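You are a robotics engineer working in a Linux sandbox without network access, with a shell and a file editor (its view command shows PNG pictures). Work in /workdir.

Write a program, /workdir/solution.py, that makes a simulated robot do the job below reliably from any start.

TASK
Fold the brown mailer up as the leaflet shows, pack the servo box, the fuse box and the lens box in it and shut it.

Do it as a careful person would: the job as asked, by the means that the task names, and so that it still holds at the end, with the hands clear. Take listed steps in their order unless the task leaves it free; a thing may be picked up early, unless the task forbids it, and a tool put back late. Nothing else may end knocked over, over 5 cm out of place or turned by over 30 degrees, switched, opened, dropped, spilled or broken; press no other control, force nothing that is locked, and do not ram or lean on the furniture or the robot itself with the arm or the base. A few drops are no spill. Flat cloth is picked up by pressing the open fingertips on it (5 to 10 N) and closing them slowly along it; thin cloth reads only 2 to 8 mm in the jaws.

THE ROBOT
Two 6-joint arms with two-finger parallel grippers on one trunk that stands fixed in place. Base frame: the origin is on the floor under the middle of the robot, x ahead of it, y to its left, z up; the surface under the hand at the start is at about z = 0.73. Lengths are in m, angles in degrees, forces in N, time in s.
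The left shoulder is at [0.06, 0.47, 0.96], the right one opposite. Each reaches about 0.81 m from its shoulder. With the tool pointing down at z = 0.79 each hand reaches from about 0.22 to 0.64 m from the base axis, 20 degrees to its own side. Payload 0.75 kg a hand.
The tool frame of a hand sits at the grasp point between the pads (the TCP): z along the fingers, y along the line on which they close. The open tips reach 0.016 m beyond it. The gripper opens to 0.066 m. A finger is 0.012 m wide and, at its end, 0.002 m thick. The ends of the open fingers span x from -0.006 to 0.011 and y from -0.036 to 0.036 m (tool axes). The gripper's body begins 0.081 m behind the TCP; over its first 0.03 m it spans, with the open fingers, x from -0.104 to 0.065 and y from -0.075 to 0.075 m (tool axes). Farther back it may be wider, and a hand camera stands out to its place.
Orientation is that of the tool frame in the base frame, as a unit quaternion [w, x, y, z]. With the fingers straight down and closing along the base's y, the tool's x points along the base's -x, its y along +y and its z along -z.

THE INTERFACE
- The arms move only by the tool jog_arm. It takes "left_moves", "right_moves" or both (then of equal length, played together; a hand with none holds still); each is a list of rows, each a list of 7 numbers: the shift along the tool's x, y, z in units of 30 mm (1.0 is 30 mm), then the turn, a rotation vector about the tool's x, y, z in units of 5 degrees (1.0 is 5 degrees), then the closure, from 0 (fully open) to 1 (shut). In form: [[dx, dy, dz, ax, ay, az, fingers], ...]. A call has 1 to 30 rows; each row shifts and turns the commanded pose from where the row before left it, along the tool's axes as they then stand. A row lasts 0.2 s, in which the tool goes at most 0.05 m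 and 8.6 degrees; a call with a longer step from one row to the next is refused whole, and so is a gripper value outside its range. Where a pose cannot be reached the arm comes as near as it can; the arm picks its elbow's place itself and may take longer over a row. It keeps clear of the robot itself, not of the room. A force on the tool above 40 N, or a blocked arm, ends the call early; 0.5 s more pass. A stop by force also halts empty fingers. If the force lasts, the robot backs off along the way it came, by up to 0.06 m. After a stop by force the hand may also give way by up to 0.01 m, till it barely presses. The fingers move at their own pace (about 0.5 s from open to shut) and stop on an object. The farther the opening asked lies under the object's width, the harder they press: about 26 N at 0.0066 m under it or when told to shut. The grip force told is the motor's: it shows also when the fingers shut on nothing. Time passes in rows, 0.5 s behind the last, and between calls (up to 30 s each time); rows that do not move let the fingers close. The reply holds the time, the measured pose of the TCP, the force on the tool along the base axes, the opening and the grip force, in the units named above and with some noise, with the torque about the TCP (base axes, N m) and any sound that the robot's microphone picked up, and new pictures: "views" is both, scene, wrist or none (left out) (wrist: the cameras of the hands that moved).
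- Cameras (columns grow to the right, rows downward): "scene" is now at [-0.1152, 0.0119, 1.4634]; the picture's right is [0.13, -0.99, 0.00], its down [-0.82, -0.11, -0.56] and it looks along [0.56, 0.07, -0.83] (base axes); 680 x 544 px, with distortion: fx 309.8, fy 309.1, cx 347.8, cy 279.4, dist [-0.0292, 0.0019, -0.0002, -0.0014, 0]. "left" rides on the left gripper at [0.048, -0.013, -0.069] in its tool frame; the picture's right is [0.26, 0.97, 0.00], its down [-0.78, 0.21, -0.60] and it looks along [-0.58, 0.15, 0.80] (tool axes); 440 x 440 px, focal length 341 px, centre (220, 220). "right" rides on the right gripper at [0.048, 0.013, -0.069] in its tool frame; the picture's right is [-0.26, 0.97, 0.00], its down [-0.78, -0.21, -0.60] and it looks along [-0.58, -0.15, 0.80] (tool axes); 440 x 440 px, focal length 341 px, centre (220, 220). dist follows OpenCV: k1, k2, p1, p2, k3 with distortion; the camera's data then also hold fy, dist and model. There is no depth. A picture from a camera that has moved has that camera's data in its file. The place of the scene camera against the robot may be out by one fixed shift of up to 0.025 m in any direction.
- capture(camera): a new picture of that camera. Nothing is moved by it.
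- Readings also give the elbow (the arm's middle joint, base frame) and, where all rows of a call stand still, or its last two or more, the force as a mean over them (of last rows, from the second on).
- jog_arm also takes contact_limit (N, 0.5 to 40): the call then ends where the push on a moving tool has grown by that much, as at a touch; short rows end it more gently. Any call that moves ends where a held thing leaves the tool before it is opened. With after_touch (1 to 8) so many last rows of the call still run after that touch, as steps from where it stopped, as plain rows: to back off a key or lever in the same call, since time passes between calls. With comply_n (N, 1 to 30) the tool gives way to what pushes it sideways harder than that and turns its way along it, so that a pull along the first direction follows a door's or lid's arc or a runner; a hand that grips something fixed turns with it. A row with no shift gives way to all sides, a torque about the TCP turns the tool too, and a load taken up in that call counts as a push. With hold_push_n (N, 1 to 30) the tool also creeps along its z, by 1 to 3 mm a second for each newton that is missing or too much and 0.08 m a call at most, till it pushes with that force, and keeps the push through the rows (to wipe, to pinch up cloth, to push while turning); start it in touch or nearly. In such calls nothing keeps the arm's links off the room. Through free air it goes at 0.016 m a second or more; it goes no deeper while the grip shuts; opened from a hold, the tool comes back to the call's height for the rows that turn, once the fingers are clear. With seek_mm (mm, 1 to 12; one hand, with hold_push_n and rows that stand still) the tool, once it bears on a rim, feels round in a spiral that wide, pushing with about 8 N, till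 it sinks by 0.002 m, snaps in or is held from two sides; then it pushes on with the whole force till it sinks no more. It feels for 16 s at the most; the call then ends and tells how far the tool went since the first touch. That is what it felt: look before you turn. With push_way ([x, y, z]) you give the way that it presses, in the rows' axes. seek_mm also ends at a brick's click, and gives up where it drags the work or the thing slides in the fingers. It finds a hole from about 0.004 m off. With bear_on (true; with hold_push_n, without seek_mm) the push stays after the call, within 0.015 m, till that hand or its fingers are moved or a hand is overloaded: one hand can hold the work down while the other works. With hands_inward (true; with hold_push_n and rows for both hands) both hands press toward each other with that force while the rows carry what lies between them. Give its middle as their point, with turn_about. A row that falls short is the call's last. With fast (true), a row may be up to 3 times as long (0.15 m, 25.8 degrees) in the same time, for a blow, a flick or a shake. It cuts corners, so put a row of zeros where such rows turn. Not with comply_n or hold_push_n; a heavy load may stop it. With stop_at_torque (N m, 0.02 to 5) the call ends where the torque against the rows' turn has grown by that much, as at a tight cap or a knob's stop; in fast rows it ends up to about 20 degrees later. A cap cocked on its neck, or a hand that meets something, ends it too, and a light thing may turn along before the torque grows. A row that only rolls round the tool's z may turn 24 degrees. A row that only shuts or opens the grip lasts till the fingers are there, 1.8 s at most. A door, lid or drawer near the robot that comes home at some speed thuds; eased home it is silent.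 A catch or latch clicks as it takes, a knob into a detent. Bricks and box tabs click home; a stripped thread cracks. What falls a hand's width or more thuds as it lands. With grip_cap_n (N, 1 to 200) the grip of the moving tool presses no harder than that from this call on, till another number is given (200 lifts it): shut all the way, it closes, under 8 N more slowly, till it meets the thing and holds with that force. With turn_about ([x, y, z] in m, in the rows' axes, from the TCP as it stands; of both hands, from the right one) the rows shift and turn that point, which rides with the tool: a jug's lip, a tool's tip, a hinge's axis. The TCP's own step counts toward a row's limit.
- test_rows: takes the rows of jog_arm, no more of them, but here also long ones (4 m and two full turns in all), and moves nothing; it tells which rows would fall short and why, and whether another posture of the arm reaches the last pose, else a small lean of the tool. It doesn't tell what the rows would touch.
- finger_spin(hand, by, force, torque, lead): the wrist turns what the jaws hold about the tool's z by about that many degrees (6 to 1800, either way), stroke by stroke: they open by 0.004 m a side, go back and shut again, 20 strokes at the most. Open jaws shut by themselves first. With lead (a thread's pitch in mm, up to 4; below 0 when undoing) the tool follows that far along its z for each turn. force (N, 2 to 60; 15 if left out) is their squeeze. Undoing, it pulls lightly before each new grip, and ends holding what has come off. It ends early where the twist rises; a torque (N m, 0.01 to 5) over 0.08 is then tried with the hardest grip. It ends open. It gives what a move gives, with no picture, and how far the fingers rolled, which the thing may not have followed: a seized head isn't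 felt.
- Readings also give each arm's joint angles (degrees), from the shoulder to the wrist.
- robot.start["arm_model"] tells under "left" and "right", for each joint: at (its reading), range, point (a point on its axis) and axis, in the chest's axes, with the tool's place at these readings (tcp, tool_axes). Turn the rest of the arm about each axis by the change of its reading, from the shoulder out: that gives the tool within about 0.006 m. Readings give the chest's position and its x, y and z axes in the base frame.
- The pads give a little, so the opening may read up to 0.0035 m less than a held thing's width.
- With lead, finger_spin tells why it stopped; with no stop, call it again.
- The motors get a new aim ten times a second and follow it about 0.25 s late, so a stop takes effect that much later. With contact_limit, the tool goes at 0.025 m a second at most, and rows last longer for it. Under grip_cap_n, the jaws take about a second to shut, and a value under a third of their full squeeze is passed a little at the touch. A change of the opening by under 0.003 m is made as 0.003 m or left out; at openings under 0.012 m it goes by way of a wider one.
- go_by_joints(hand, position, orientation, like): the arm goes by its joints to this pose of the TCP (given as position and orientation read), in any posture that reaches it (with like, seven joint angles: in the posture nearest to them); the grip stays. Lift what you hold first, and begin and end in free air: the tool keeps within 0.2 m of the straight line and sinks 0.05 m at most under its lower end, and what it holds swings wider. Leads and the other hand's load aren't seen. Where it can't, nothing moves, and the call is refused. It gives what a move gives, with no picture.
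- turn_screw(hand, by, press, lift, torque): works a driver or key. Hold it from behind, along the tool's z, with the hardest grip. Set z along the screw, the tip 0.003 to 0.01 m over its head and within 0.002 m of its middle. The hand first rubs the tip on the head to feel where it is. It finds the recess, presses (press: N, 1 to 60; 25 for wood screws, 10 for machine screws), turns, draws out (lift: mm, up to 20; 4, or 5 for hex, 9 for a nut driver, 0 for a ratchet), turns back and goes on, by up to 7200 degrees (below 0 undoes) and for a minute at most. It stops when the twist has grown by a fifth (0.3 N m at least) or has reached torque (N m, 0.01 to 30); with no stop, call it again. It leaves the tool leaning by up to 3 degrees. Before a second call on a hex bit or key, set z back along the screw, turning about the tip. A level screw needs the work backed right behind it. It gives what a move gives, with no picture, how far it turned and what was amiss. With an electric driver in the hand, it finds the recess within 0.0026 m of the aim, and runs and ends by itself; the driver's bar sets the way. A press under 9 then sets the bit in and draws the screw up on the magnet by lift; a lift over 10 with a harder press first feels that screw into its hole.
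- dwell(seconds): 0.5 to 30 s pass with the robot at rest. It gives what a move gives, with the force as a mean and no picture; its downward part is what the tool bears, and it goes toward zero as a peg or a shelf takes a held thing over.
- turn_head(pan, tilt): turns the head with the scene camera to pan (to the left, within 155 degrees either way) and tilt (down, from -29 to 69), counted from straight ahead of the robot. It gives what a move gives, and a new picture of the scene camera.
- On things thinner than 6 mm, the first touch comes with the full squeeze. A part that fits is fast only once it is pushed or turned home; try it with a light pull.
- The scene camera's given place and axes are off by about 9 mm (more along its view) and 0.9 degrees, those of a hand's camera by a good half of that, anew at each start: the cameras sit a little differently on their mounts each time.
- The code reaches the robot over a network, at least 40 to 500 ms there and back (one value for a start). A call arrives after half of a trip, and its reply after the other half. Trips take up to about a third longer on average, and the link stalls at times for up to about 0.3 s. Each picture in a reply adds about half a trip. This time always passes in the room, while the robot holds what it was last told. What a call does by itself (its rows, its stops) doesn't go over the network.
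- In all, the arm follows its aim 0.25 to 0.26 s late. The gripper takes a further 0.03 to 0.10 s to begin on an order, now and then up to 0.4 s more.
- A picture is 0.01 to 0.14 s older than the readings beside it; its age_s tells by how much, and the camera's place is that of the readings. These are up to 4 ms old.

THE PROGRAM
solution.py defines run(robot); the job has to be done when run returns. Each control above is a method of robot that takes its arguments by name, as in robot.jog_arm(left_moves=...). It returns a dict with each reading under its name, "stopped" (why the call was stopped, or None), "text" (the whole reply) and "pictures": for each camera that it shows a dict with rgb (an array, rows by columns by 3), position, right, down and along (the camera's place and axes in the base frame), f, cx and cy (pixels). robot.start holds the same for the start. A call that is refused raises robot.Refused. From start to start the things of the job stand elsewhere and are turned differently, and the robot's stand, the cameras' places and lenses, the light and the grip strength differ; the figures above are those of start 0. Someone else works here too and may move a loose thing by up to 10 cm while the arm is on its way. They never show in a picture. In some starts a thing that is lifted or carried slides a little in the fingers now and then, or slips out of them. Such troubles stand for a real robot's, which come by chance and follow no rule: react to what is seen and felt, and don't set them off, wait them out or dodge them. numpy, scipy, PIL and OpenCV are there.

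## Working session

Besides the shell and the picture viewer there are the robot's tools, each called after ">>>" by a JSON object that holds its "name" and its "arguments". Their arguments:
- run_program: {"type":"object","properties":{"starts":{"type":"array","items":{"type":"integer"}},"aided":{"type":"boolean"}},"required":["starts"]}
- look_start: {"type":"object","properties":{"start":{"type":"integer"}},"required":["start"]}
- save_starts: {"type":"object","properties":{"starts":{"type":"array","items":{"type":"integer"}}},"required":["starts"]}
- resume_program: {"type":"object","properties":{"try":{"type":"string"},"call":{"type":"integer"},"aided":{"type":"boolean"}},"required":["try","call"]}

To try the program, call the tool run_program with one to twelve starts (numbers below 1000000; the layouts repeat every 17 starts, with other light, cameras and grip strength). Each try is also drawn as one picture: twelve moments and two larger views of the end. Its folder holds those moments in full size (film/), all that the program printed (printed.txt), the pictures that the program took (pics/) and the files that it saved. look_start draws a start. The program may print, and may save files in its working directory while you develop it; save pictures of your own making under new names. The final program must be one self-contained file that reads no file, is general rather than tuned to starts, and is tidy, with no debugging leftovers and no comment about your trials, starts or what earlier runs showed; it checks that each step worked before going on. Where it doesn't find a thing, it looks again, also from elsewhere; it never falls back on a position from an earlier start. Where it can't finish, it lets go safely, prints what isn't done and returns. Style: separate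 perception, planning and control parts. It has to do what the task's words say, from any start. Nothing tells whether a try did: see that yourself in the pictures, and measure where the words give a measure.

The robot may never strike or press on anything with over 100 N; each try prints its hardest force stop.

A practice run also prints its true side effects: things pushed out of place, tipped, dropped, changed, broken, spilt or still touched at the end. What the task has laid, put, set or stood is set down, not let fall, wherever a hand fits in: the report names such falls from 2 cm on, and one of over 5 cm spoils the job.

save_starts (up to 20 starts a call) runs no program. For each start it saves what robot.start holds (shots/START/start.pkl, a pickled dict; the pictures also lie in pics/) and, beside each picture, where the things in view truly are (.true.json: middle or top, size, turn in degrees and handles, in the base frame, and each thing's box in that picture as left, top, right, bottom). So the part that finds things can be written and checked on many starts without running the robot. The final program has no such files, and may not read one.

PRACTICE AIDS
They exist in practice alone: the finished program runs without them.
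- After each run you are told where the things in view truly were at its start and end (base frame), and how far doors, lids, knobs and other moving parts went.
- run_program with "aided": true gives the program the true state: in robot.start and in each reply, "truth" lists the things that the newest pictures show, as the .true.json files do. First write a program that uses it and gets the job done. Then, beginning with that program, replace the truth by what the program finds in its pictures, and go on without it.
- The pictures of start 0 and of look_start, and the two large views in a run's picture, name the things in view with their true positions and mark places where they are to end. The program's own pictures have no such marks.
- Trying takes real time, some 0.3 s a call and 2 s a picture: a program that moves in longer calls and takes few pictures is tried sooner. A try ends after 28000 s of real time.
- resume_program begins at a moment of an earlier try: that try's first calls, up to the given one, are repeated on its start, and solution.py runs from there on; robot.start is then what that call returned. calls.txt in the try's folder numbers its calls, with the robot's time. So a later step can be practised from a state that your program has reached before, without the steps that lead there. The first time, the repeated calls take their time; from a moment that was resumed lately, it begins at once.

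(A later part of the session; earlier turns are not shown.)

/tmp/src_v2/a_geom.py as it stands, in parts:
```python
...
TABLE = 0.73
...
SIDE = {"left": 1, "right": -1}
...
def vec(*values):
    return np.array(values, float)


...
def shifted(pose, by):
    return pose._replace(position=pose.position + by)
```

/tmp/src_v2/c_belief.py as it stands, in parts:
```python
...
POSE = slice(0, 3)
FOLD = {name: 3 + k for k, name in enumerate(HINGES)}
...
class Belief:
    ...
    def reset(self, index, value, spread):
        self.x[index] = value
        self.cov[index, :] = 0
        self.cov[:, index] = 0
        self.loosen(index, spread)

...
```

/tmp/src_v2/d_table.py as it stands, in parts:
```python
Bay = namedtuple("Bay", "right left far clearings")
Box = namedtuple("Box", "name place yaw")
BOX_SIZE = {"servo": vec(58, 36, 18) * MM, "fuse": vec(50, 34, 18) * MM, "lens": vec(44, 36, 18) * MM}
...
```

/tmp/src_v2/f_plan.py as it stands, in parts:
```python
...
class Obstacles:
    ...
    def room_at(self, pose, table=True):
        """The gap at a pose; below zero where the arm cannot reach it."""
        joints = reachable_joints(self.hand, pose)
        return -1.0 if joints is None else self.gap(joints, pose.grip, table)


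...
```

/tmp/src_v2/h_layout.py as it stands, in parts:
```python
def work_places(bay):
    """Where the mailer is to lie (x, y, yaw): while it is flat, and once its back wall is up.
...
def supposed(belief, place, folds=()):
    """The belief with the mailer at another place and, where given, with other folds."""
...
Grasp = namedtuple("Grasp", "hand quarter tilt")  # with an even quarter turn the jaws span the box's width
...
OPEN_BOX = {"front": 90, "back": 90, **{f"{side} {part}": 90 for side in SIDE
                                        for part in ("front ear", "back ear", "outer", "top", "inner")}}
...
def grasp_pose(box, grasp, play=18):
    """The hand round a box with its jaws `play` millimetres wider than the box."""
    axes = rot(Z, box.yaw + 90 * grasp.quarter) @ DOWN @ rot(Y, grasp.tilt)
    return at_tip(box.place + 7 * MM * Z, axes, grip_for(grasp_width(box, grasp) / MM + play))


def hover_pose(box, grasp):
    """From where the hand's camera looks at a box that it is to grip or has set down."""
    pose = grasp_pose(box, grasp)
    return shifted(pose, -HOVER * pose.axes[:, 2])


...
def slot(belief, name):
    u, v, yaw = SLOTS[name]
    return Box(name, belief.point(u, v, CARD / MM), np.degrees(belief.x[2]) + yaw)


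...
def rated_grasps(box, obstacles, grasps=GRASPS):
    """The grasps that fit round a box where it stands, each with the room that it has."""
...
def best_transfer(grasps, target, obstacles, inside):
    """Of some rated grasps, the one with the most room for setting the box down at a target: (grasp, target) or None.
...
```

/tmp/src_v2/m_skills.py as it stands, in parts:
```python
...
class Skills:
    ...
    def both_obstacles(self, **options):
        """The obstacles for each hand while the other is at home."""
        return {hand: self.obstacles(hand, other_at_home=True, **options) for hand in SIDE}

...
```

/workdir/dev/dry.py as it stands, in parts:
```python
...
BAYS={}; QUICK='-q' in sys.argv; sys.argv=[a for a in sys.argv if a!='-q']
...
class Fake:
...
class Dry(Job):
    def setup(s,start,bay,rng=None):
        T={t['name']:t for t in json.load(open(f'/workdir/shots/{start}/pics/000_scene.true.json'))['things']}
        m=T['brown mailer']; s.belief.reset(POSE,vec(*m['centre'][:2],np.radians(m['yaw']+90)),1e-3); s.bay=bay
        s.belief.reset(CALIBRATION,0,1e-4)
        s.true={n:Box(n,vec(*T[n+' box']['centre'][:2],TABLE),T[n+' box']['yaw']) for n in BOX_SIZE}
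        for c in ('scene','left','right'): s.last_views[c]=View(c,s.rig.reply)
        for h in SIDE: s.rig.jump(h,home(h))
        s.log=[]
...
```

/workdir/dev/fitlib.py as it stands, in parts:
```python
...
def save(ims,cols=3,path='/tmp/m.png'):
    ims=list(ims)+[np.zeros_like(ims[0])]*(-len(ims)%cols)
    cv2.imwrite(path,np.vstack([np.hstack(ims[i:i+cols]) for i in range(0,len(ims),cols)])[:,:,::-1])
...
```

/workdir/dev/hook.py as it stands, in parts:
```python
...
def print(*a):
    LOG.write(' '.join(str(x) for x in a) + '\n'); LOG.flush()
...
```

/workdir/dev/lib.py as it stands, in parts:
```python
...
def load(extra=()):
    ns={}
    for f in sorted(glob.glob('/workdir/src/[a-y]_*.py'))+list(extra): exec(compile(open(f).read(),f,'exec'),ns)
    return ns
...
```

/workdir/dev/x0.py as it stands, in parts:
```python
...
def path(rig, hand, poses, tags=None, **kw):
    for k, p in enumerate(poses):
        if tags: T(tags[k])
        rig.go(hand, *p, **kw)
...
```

View /tmp/s323.png

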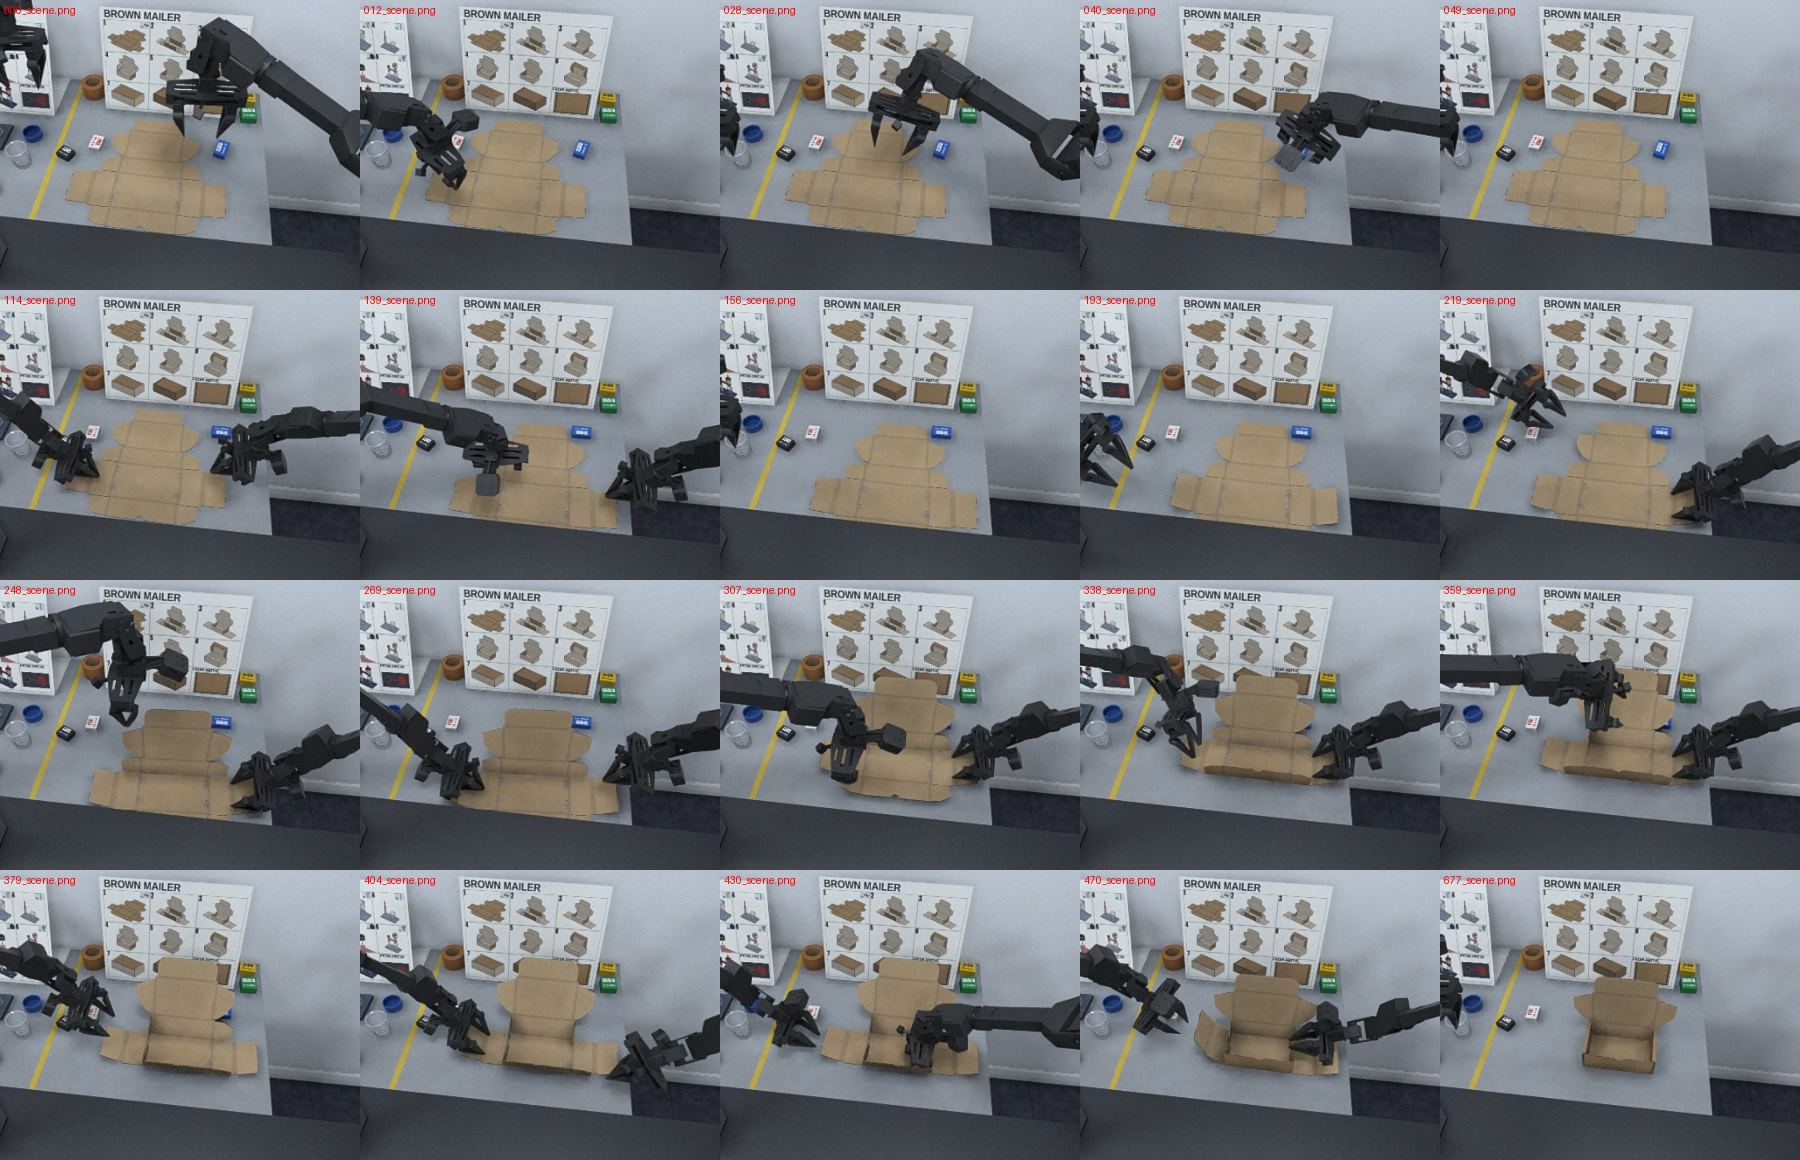

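View /tmp/s313.png

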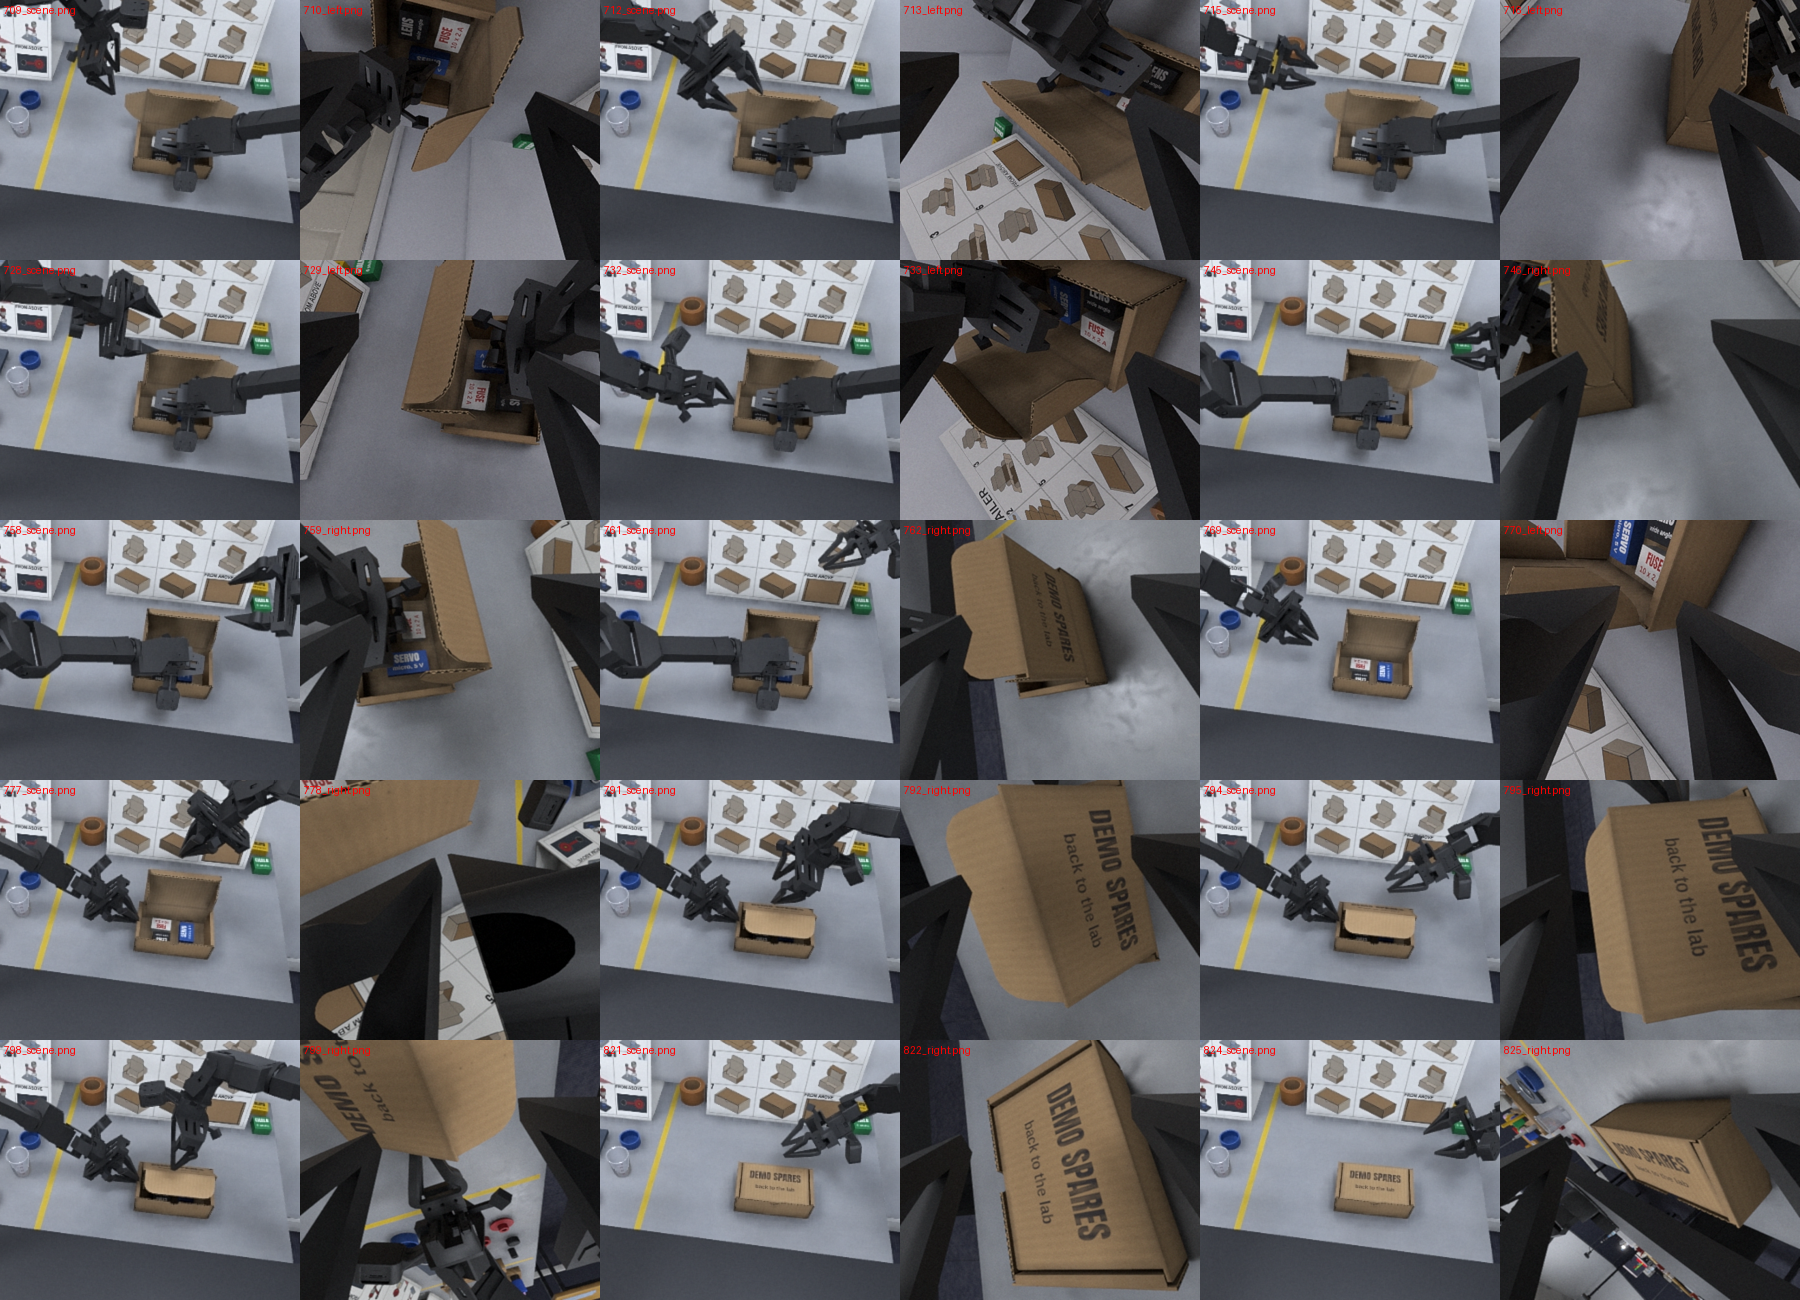

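```bash
cd /workdir; cat > /tmp/t1.py <<'E'
import sys; sys.path.insert(0,'/workdir/dev')
sys.argv=['x','-q']
from dry import *
import dry
BAYS.update(pickle.load(open('/workdir/dev/bays.pkl','rb')))
def mk(start,at,yaw):
    r=Fake(start); j=Dry(r); j.setup(start,Bay(*BAYS[start],[]))
    place=work_places(j.bay)[1]
    j.belief.reset(POSE,place,1e-3)
    for n,a in OPEN_BOX.items(): j.belief.reset(FOLD[n],np.radians(a),0.01)
    j.true['servo']=Box('servo',vec(*at,TABLE),yaw)
    for n in BOX_SIZE: j.boxes[n]=j.true[n]
    return r,j,place
if __name__=='__main__':
    r,j,place=mk(0,(0.588,-0.018),90)
    print(j.bay,place,j.lead,j.true)
    for d in [(0,0),(-0.05,0),(-0.09,0),(-0.05,0.05),(-0.05,-0.05),(0,0.08),(0,-0.08)]:
        b=supposed(j.belief,place+vec(*d,0)); t=time.time()
        ob=j.both_obstacles(belief=b,without='servo')
        g=rated_grasps(j.true['servo'],ob)
        print(d,{tuple(k):round(v*1000) for k,v in g.items()},best_transfer(g,slot(b,'servo'),ob,True),round(time.time()-t,1))
E
time python3 /tmp/t1.py; sed -n 95,143p src/f_plan.py; sed -n 1,72p src/m_skills.py; sed -n 340,386p src/n_job.py
```

```text
Bay(right=-0.22800000000000004, left=0.40199999999999997, far=0.655, clearings=[]) [0.38 0.02 0.  ] left {'servo': Box(name='servo', place=array([ 0.588, -0.018,  0.73 ]), yaw=90), 'fuse': Box(name='fuse', place=array([0.496, 0.279, 0.73 ]), yaw=172.0), 'lens': Box(name='lens', place=array([0.447, 0.362, 0.73 ]), yaw=-115.0)}
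(0, 0) {} None 0.0
(-0.05, 0) {} None 0.0
(-0.09, 0) {} None 0.0
(-0.05, 0.05) {} None 0.0
(-0.05, -0.05) {} None 0.0
(0, 0.08) {} None 0.0
(0, -0.08) {} None 0.0


def room_gap(bay, points):
    """How far points stay from the robot's plate, the leaflets and the things in the next bay.

    The bay's clearings are places where a box was seen, so that nothing else stands there.
    """
    x, y, height = (points - Z * TABLE).T

    def corner(beside, over):
        return np.hypot(np.maximum(beside, 0), np.maximum(over, 0)).min()

    to_leaflet, to_line = bay.far + LEAFLET_SLOPE * height - x, bay.left - y
    for place in bay.clearings:
        to_line[np.hypot(x - place[0], y - place[1]) < 0.08] = 0.1
    return min(corner(x - PLATE_FRONT, height + TABLE - PLATE_TOP) - 8 * MM, to_leaflet.min(),
               corner(to_leaflet - 0.06, to_line + 0.01),
               corner(to_line + 0.035, height - 0.075), corner(to_line + 0.13, height - 0.11))


def panel_outlines(frames):
    return {name: PANELS[name].outline @ rotation.T + shift for name, (rotation, shift) in frames.items()}


class Obstacles:
    """What a hand keeps clear of: the mailer, the bay's bounds, and `others`, points on boxes and the other arm.

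    `shapes` holds the panels' frames for each shape that the mailer may have,
    `load` points on what the hand carries, in the tool's frame.
    """

    def __init__(self, hand, shapes, bay, others, load=()):
        self.hand, self.bay = hand, bay
        self.raised = [(frames, name) for frames in shapes for name, outline in panel_outlines(frames).items()
                       if outline[:, 2].max() > TABLE + 6 * MM]
        self.others, self.load = cKDTree(np.reshape(others, (-1, 3))), np.reshape(load, (-1, 3))

    def gap(self, joints, grip, table=True):
        position, axes = chain(self.hand, joints)[:2]
        points = np.vstack([arm_cloud(self.hand, joints, grip), position + self.load @ axes.T])
        return min(points[:, 2].min() - TABLE - CARD if table else np.inf, room_gap(self.bay, points),
                   self.others.query(points[::2], distance_upper_bound=0.06)[0].min(),
                   *(panel_gap(frames, name, points) for frames, name in self.raised))

    def room_at(self, pose, table=True):
        """The gap at a pose; below zero where the arm cannot reach it."""
        joints = reachable_joints(self.hand, pose)
        return -1.0 if joints is None else self.gap(joints, pose.grip, table)



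FREE_GRIP = {"grip_cap_n": 200}
TOWING_PUSH = 11


class Skills:
    """Looking, travelling and holding: what all steps of the job are made of."""

    def __init__(self, robot):
        self.rig = Rig(robot)
        self.belief = self.rig.belief
        self.bay, self.boxes, self.last_views = None, {}, {}
        self.failed_grasps = {name: [] for name in BOX_SIZE}
        self.former = {}  # the angles that folds had before the latest work on them
        self.extremes = []  # the least and the greatest angles that folds may have after a mishap

    def view(self, camera):
        self.last_views[camera] = self.rig.view(camera)
        return self.last_views[camera]

    def look(self, *hands, slip=0.7 * MM, earlier=()):
        """Updates the belief from the scene camera and some hands' cameras; the mailer may have moved by `slip`."""
        self.belief.unsettle(slip, 0.7)
        outcome = updated(self.belief, [*map(self.view, ("scene", *hands)), *earlier], self.former)
        self.belief.adopt(outcome.belief)
        return outcome

    def visit_vantage(self, hand, hinges, prior, earlier):
        """Takes a hand's camera, if it can, to where it sees some hinges best, from another side than `earlier`."""
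        joints = {h: read_joints(self.rig.reply, h) for h in SIDE}
        view = self.last_views[hand].imagined(joints, {h: self.rig.opening(h) for h in SIDE})
        doubtful = self.belief.copy()
        doubtful.cov = prior.cov
        for pose in best_vantages(doubtful, self.obstacles(hand), view, hinges, earlier)[:6]:
            with contextlib.suppress(NoWay):
                self.travel(hand, pose, hold=2)
                return True
        return False

    def measure(self, hand, hinges, least=2):
        """Looks at some hinges till their angles are known; where there is room, from at least so many sides."""
        prior, views = self.belief.copy(), []
        while len(views) < 4 and self.visit_vantage(hand, hinges, prior, views):
            self.belief.adopt(prior)
            missed = self.look(hand, slip=3 * MM, earlier=views).missed
            views.append(self.last_views[hand])
            if all(self.belief.knows(name) and len(views) >= least + (name in missed) for name in hinges):
                break
        if not all(map(self.belief.knows, hinges)):
            raise Failure(f"the {hinges[0]} part is not to be seen")
        self.former = {}

    def obstacles(self, hand, belief=None, without=None, load=(), other_at_home=False):
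        other = OTHER[hand]
        pose = home(other) if other_at_home else self.rig.pose(other)
        clouds = [box_cloud(box) for box in self.boxes.values() if box.name != without]
        clouds.append(arm_cloud(other, upright_joints(other, pose.position, pose.axes), pose.grip))
        shapes = [(belief or self.belief).frames(folds) for folds in ({}, *self.extremes)]
        return Obstacles(hand, shapes, self.bay, np.vstack(clouds), load)

    def both_obstacles(self, **options):
        """The obstacles for each hand while the other is at home."""
        return {hand: self.obstacles(hand, other_at_home=True, **options) for hand in SIDE}

    def travel(self, hand, goal, **options):
        if self.rig.pressing(hand):
            self.retire(hand)
        route = plan_route(self.obstacles(hand), self.rig.goal(hand), goal, waypoints(self.belief, hand))
        self.rig.go(hand, *route, **options)

    def approach(self, hand, plan, back=0.06):

    def lift_wall(self, hand):
        def start():
            return wall_pose(self.belief, hand, lifting_keys(self.belief, hand)[0])[0]

        self.approach(hand, lambda: shifted(start(), 0.014 * SIDE[hand] * self.belief.axes @ Y), back=0)
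        keys = lifting_keys(self.belief, hand)
        with self.folding(dict(zip(wall_hinges(hand), ((50, 8), (keys[0, 1] + 2, 4), (keys[0, 2] + 5, 6))))):
            self.rig.go(hand, start(), step=0.008)
            self.push_wall(hand, keys, 0, len(keys) - 1)
        self.retire(hand, 0.04)
        self.measure(hand, wall_hinges(hand), least=1)
        if self.lies_low(hand):
            raise Failure("the wall has not come up")

    def pinch_wall(self, hand):
        """Pinches a rolled wall together, which brings its tabs over their slots."""
        def pinch(opening):
            return wall_pinch_pose(self.belief, hand, opening)

        self.rig.exert(hand, 2 * Z)
        self.rig.go(hand, *map(pinch, (28, 22)), step=0.003)
        self.rig.go(hand, pinch(18)._replace(grip=1.0), hold=1)
        self.rig.go(hand, pinch(9.4)._replace(grip=1.0), step=0.003, hold=3)
        for pull in (3, 6):
            if self.rig.opening(hand) > 10.5 * MM:
                self.rig.exert(hand, pull * (Z + SIDE[hand] * self.belief.axes @ Y))
                self.rig.go(hand, self.rig.goal(hand), hold=5)
        if not 5 * MM < self.rig.opening(hand) < 12 * MM:
            raise Failure("the wall has not rolled over")
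        self.rig.press(hand, 10)

    def lock_wall(self, hand):
        """Presses a pinched wall down, first by letting the jaws slide along its faces and then from the top."""
        rig = self.rig
        for force, hold in ((18, 3), (28, 3), (34, 12), (8, 3)):
            rig.exert(hand, -force * Z)
            rig.go(hand, rig.goal(hand), hold=hold, grip_cap_n=17)
        rig.exert(hand, 0)
        rig.grip(hand, grip_for(30), **FREE_GRIP)
        rig.back_out(hand, 0.07, step=0.015)
        rig.go(hand, over_wall_pose(self.belief, hand, 0, 87.5, 76, 2.5), hold=2)
        rig.land(hand, over_wall_pose(self.belief, hand, 0, 87.5, 64, 2.5))
        rig.press(hand, 22)
        rig.wait(1)
        rig.press(hand, 0)
        rig.shift(hand, 0.015 * Z)
real	0m1.037s
user	0m1.019s
sys	0m0.104s
```

```bash
cd /workdir; python3 - <<'E'
import glob,os
from PIL import Image,ImageDraw
ps=sorted((int(os.path.basename(p).split('_')[0]),p) for p in glob.glob('runs/111_start323/pics/*.png'))
sel=[p for n,p in ps if n>=452][:32]
a=Image.new('RGB',(8*240,4*220))
for i,p in enumerate(sel):
    im=Image.open(p).convert('RGB')
    if 'scene' in p: im=im.crop((270,130,510,350))
    im=im.resize((240,220)); ImageDraw.Draw(im).text((4,4),os.path.basename(p),fill='red'); a.paste(im,(i%8*240,i//8*220))
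a.save('/tmp/s323.png')
E
sed -n 460,560p src/n_job.py
```

```text
            self.rig.back_out(hand, 0.085)

    def bend_flaps(self):
        def bend(hand, hinge, rest, move):
            def act():
                self.leave_inside(hand)
                self.hold_inside(OTHER[hand])
                with self.folding({hinge: (rest, 15), "lid": (self.belief.fold("lid"), 3)}):
                    move(hand)
                self.measure(hand, [hinge, "lid"])

            self.reach_fold(hinge, rest - 10, act)

        bend(self.helper, "tuck", 60, self.bend_tuck)
        for hand in (self.helper, self.lead):
            bend(hand, hand + " wing", 97, self.bend_wing)
        self.go_home(self.lead)
        self.leave_inside(self.helper)

    def bend_tuck(self, hand):
        rig = self.rig

        def pose(angle, grip=1.0):
            return tuck_hold_pose(self.belief, hand, angle, grip)

        self.approach(hand, lambda: pose(self.belief.fold("tuck"), 0.6))
        rig.grip(hand, 1.0, hold=4, grip_cap_n=14)
        rig.go(hand, *map(pose, np.linspace(self.belief.fold("tuck"), 105, 13)), step_angle=5)
        rig.wait(6)
        rig.go(hand, *map(pose, np.linspace(105, 68, 5)), step_angle=5)
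        rig.grip(hand, 0.7, **FREE_GRIP)
        rig.back_out(hand, 0.07)

    def bend_wing(self, hand):
        """Folds a wing right over and pinches it to the lid, so that it springs back no farther than square."""
        rig, wing = self.rig, hand + " wing"

        def pose(angle):
            return wing_pose(self.belief, hand, angle)

        def normal(angle):
            return inner_normal(self.belief, wing, {wing: angle})

        self.approach(hand, lambda: shifted(pose(self.belief.fold(wing)), -0.01 * normal(self.belief.fold(wing))), 0.04)
        angles = [self.belief.fold(wing)] + [a for a in (30, 60, 90, 115, 140) if a > self.belief.fold(wing) + 5]
        for first, last in zip(angles, angles[1:]):
            force = 3 * normal(last - 10) * ((0.3, 1, 0) if last > 120 else 1)
            rig.exert(hand, force, at=TIP + 0.025 * SIDE[hand] * Y)
            rig.go(hand, *map(pose, np.linspace(first, last, 5)[1:]), step=0.006)
        rig.exert(hand, 0)
        rig.go(hand, pose(160), pose(175)._replace(grip=1.0), hold=4, grip_cap_n=9)
        rig.wait(2)
        rig.go(hand, *map(pose, (160, 140, 120, 100, 80)), step=0.008, **FREE_GRIP)
        rig.back_out(hand, 0.04)

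    def holds_down(self, hand):
        return self.rig.pressing(hand) and self.rig.lag(hand)[2] > -9 * MM

    def hold_wall(self, hand):
        """Bears on a side wall's top with one finger; the other lies against its outside and keeps it from slipping in."""
        rig, s = self.rig, SIDE[hand]
        if not self.holds_down(hand):
            outward = s * self.belief.axes @ Y
            self.approach(hand, lambda: shifted(wall_hold_pose(self.belief, hand, 24), 6 * MM * outward))
            rig.land(hand, wall_hold_pose(self.belief, hand, 24))
            rig.grip(hand, grip_for(9), hold=3)
            self.belief.x[:2] -= 2 * MM * outward[:2]
            self.belief.unsettle(2 * MM, 0)
            rig.press(hand, 18, -s, aside=-2 * outward)
        if not self.holds_down(hand):
            raise Failure("the finger does not stay on the side wall")

    def shut_lid(self):
        def crease(hand):
            self.hold_wall(OTHER[hand])
            with self.folding({"lid": (49, 10), "tuck": (60, 8)}):
                self.crease_lid(hand)
            self.measure(hand, ["lid", "tuck"])

        def shut():
            hand = self.nearest_hand()
            self.reach_fold("lid", 35, lambda: crease(hand))
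            self.hold_wall(OTHER[hand])
            with self.folding({"lid": (88, 12), "tuck": (90, 4), "left wing": (97, 4), "right wing": (97, 4)}):
                self.tuck_in(hand)
            self.go_home(OTHER[hand])
            self.measure(hand, ["lid"])

        self.reach_fold("lid", 86, shut, tries=4)

    def crease_lid(self, hand):
        """Draws the lid forward by the root of its tuck and holds it there till its crease has set."""
        rig = self.rig

        def pose(lid, tuck):
            return crease_pose(self.belief, hand, lid, tuck)

        def short_of_tuck():
            return shifted(pose(self.belief.fold("lid"), self.belief.fold("tuck")), -8 * MM * inner_normal(self.belief, "tuck", {}))

        self.approach(hand, short_of_tuck, back=0.02)
```

View /tmp/s323.png

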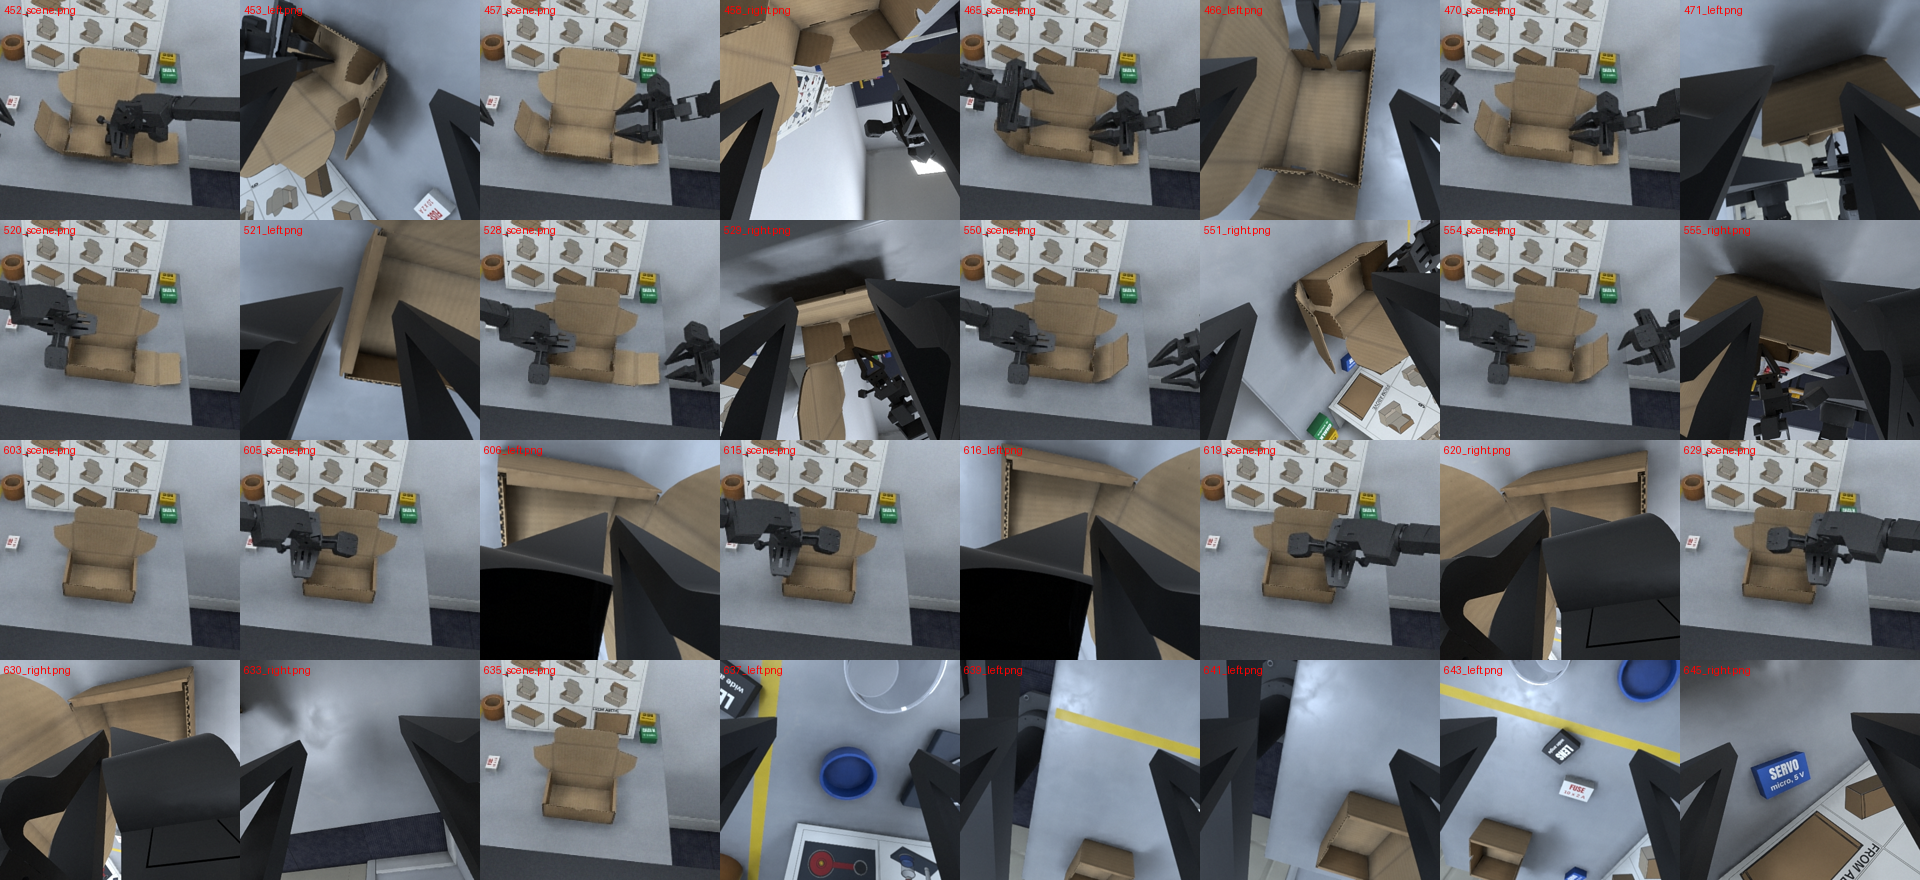

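```bash
cd /workdir; cat > /tmp/t2.py <<'E'
import sys; sys.path.insert(0,'/tmp')
from t1 import *
r,j,place=mk(0,(0.588,-0.018),90)
for yaw in (90,75,105):
  box=Box('servo',vec(0.588,-0.018,TABLE),yaw)
  for d in [(0,0),(-0.08,0),(-0.08,0.08)]:
    b=supposed(j.belief,place+vec(*d,0))
    ob=j.both_obstacles(belief=b,without='servo')
    print('yaw',yaw,'d',d)
    for h in SIDE:
        for q in range(4):
            out=[]
            for t in (-55,-45,-35,-24,-12,0,10,18,26,35,45,55):
                g=Grasp(h,q,t); pose=grasp_pose(box,g)
                rm=[ob[h].room_at(s,table=False) for s in (pose,shifted(pose,0.03*Z),hover_pose(box,g))]
                if max(rm)>-0.5: out.append(f"{t}:"+'/'.join('x' if v==-1 else str(round(v*1000)) for v in rm))
            if out: print('  ',h,q,' '.join(out))
E
time python3 /tmp/t2.py; grep -n "BOX_SIZE =" -A2 src/*.py; sed -n 39,47p src/f_plan.py; sed -n 77,95p src/f_plan.py; sed -n 233,256p src/m_skills.py; grep -n "def ensure" -A22 src/m_skills.py;  grep -n "def at_tip" -A6 src/*.py
```

```text
yaw 90 d (0, 0)
   left 1 45:x/x/-1 55:x/x/-1
   left 3 -55:x/x/-1 -45:x/x/-1
   right 0 -55:x/x/8 -45:x/x/13
   right 1 35:x/x/-1 45:x/x/-1 55:x/-1/-1
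   right 2 45:x/x/13 55:x/x/8
   right 3 -55:x/-1/-1 -45:x/x/-1 -35:x/x/-1
yaw 90 d (-0.08, 0)
   left 1 45:x/x/-1 55:x/x/-1
   left 3 -55:x/x/-1 -45:x/x/-1
   right 0 -55:x/x/8 -45:x/x/13
   right 1 35:x/x/17 45:x/x/-1 55:x/2/-1
   right 2 45:x/x/13 55:x/x/8
   right 3 -55:x/3/-1 -45:x/x/0 -35:x/x/30
yaw 90 d (-0.08, 0.08)
   left 1 45:x/x/-1 55:x/x/-1
   left 3 -55:x/x/-1 -45:x/x/2
   right 0 -55:x/x/8 -45:x/x/13
   right 1 35:x/x/17 45:x/x/-1 55:x/17/-1
   right 2 45:x/x/13 55:x/x/8
   right 3 -55:x/20/-1 -45:x/x/6 -35:x/x/34
yaw 75 d (0, 0)
   left 1 35:x/x/-1 45:x/x/-1 55:x/-1/-1
   left 3 -55:x/-1/-1 -45:x/x/-1 -35:x/x/-1
   right 0 -55:x/30/39 -45:x/30/39 -35:x/x/39
   right 2 26:x/x/39 35:x/x/39 45:x/30/39 55:x/30/39
yaw 75 d (-0.08, 0)
   left 1 35:x/x/18 45:x/x/-1 55:x/0/-1
   left 3 -55:x/-1/-1 -45:x/x/-1 -35:x/x/19
   right 0 -55:x/30/39 -45:x/30/39 -35:x/x/39
   right 2 26:x/x/39 35:x/x/39 45:x/30/39 55:x/30/39
yaw 75 d (-0.08, 0.08)
   left 1 35:x/x/11 45:x/x/-1 55:x/0/-1
   left 3 -55:x/-1/-1 -45:x/x/0 -35:x/x/12
   right 0 -55:x/30/47 -45:x/30/46 -35:x/x/43
   right 2 26:x/x/39 35:x/x/43 45:x/30/46 55:x/30/47
yaw 105 d (0, 0)
   left 0 35:x/x/43 45:x/x/40 55:x/x/36
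   left 2 -55:x/x/36 -45:x/x/40 -35:x/x/43
   right 1 26:x/x/-1 35:x/-1/-1 45:-1/-1/-1 55:-1/-1/-1
   right 3 -55:-1/-1/-1 -45:-1/-1/-1 -35:x/-1/-1 -24:x/x/11
yaw 105 d (-0.08, 0)
   left 0 35:x/x/43 45:x/x/43 55:x/x/39
   left 2 -55:x/x/39 -45:x/x/42 -35:x/x/43
   right 1 26:x/x/39 35:x/39/18 45:24/26/-1 55:3/12/-1
   right 3 -55:5/13/-1 -45:26/27/0 -35:x/39/28 -24:x/x/41
yaw 105 d (-0.08, 0.08)
   left 0 35:x/x/39 45:x/x/39 55:x/x/39
   left 2 -55:x/x/41 -45:x/x/39 -35:x/x/39
   right 1 26:x/x/39 35:x/39/25 45:37/39/24 55:17/17/8
   right 3 -55:19/19/9 -45:39/39/29 -35:x/39/39 -24:x/x/40
src/d_table.py:5:BOX_SIZE = {"servo": vec(58, 36, 18) * MM, "fuse": vec(50, 34, 18) * MM, "lens": vec(44, 36, 18) * MM}
src/d_table.py-6-BOX_HEIGHT = 18 * MM
src/d_table.py-7-
def finger_cloud(pose, finger=0):
    plus, minus = both_fingers(FINGER_POINTS, FULL_OPENING * (1 - pose.grip))
    return pose.position + {1: plus, -1: minus, 0: np.vstack([plus, minus])}[finger] @ pose.axes.T


def body_cloud(pose):
    return pose.position + BODY_POINTS @ pose.axes.T


def reachable_joints(hand, pose):
    q = upright_joints(hand, pose.position, pose.axes)
    return q if q is not None and np.all((q > JOINT_RANGE[:, 0]) & (q < JOINT_RANGE[:, 1])) else None


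def arm_cloud(hand, joints, grip):
    """Points on the fingers, the hand and the forearm."""
    position, axes, pivots, directions = chain(hand, joints)
    pose = Pose(position, axes, grip)
    ring = 35 * MM * np.array([directions[2], -directions[2], *(s * np.cross(*directions[2:4]) for s in (1, -1))])
    forearm = (np.linspace(pivots[2], pivots[3], 16)[:, None] + ring).reshape(-1, 3)
    return np.vstack([finger_cloud(pose)[::4], body_cloud(pose), forearm])


def box_cloud(box):
    length, width, height = BOX_SIZE[box.name] / MM
    corners = box_corners((-length / 2, -width / 2, 0), (length / 2, width / 2, height))
    return box.place + surface_points(corners, 5 * MM) @ rot(Z, box.yaw).T

    def standing_height(self, place):
        frames, point = self.belief.frames(), vec(*place[:2], TABLE + CARD)[None]
        return CARD if min(panel_gap(frames, name, point) for name in PANELS) < 2 * MM else 0.0

    def sight_box(self, hand, name, near):
        """Updates a box's place from a hand's camera; tells whether the box is near that place."""
        box = fit_box(self.belief, self.view(hand), name, near, self.standing_height(near))
        low, high = box_range(self.bay)
        if box and np.all((low < box.place[:2]) & (box.place[:2] < high - 0.02)):
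            self.boxes[name] = box
            return True
        return False

    def inspect(self, name, near):
        """Looks closely at a place where a box may be."""
        target = vec(*near[:2], TABLE + BOX_HEIGHT)
        hands = sorted(SIDE, key=lambda hand: np.linalg.norm(target - SHOULDER[hand]))
        for hand, spin in itertools.product(hands[:1 + (abs(near[1]) < 0.1)], (0, 150)):
            pose = vantage_near(self.obstacles(hand), target, 0.2, 0, -20 * (spin > 0) + 20 * (spin == 0), spin, 0.025)
            if pose is not None:
                with contextlib.suppress(NoWay):
                    self.travel(hand, pose, hold=2)
                    if self.sight_box(hand, name, target):
                        return True
130:    def ensure(self, aim, done, act, tries=3):
131-        """Acts till an aim is seen to be reached; after a mishap the hands let go and all is looked at anew."""
132-        for _ in range(tries):
133-            if done():
134-                return
135-            try:
136-                act()
137-            except Failure as failure:
138-                print(f"While trying to {aim}: {failure}.")
139-                self.recover()
140-        if not done():
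141-            raise Failure(f"could not {aim}")
142-
143-    @contextlib.contextmanager
144-    def folding(self, outcomes):
145-        """Work on hinges: afterwards they are expected at the given (angle, spread), or after a mishap anywhere."""
146-        before, last_reply = {name: self.belief.fold(name) for name in outcomes}, self.rig.reply
147-        self.former = {name: angle for name, angle in before.items() if abs(outcomes[name][0] - angle) > 12}
148-        try:
149-            yield
150-        except Failure:
151-            if self.rig.reply is not last_reply:
152-                for name, (angle, spread) in outcomes.items():
src/a_geom.py:165:def at_tip(point, axes, grip=1.0, finger=0):
src/a_geom.py-166-    """The pose that puts a fingertip at a point; finger is +1 or -1 along the tool's y, 0 for between."""
src/a_geom.py-167-    return Pose(point - axes @ (TIP + Y * finger * FULL_OPENING / 2 * (1 - grip)), axes, grip)
src/a_geom.py-168-
src/a_geom.py-169-
src/a_geom.py-170-def shifted(pose, by):
src/a_geom.py-171-    return pose._replace(position=pose.position + by)
real	0m1.369s
user	0m1.529s
sys	0m0.039s
```

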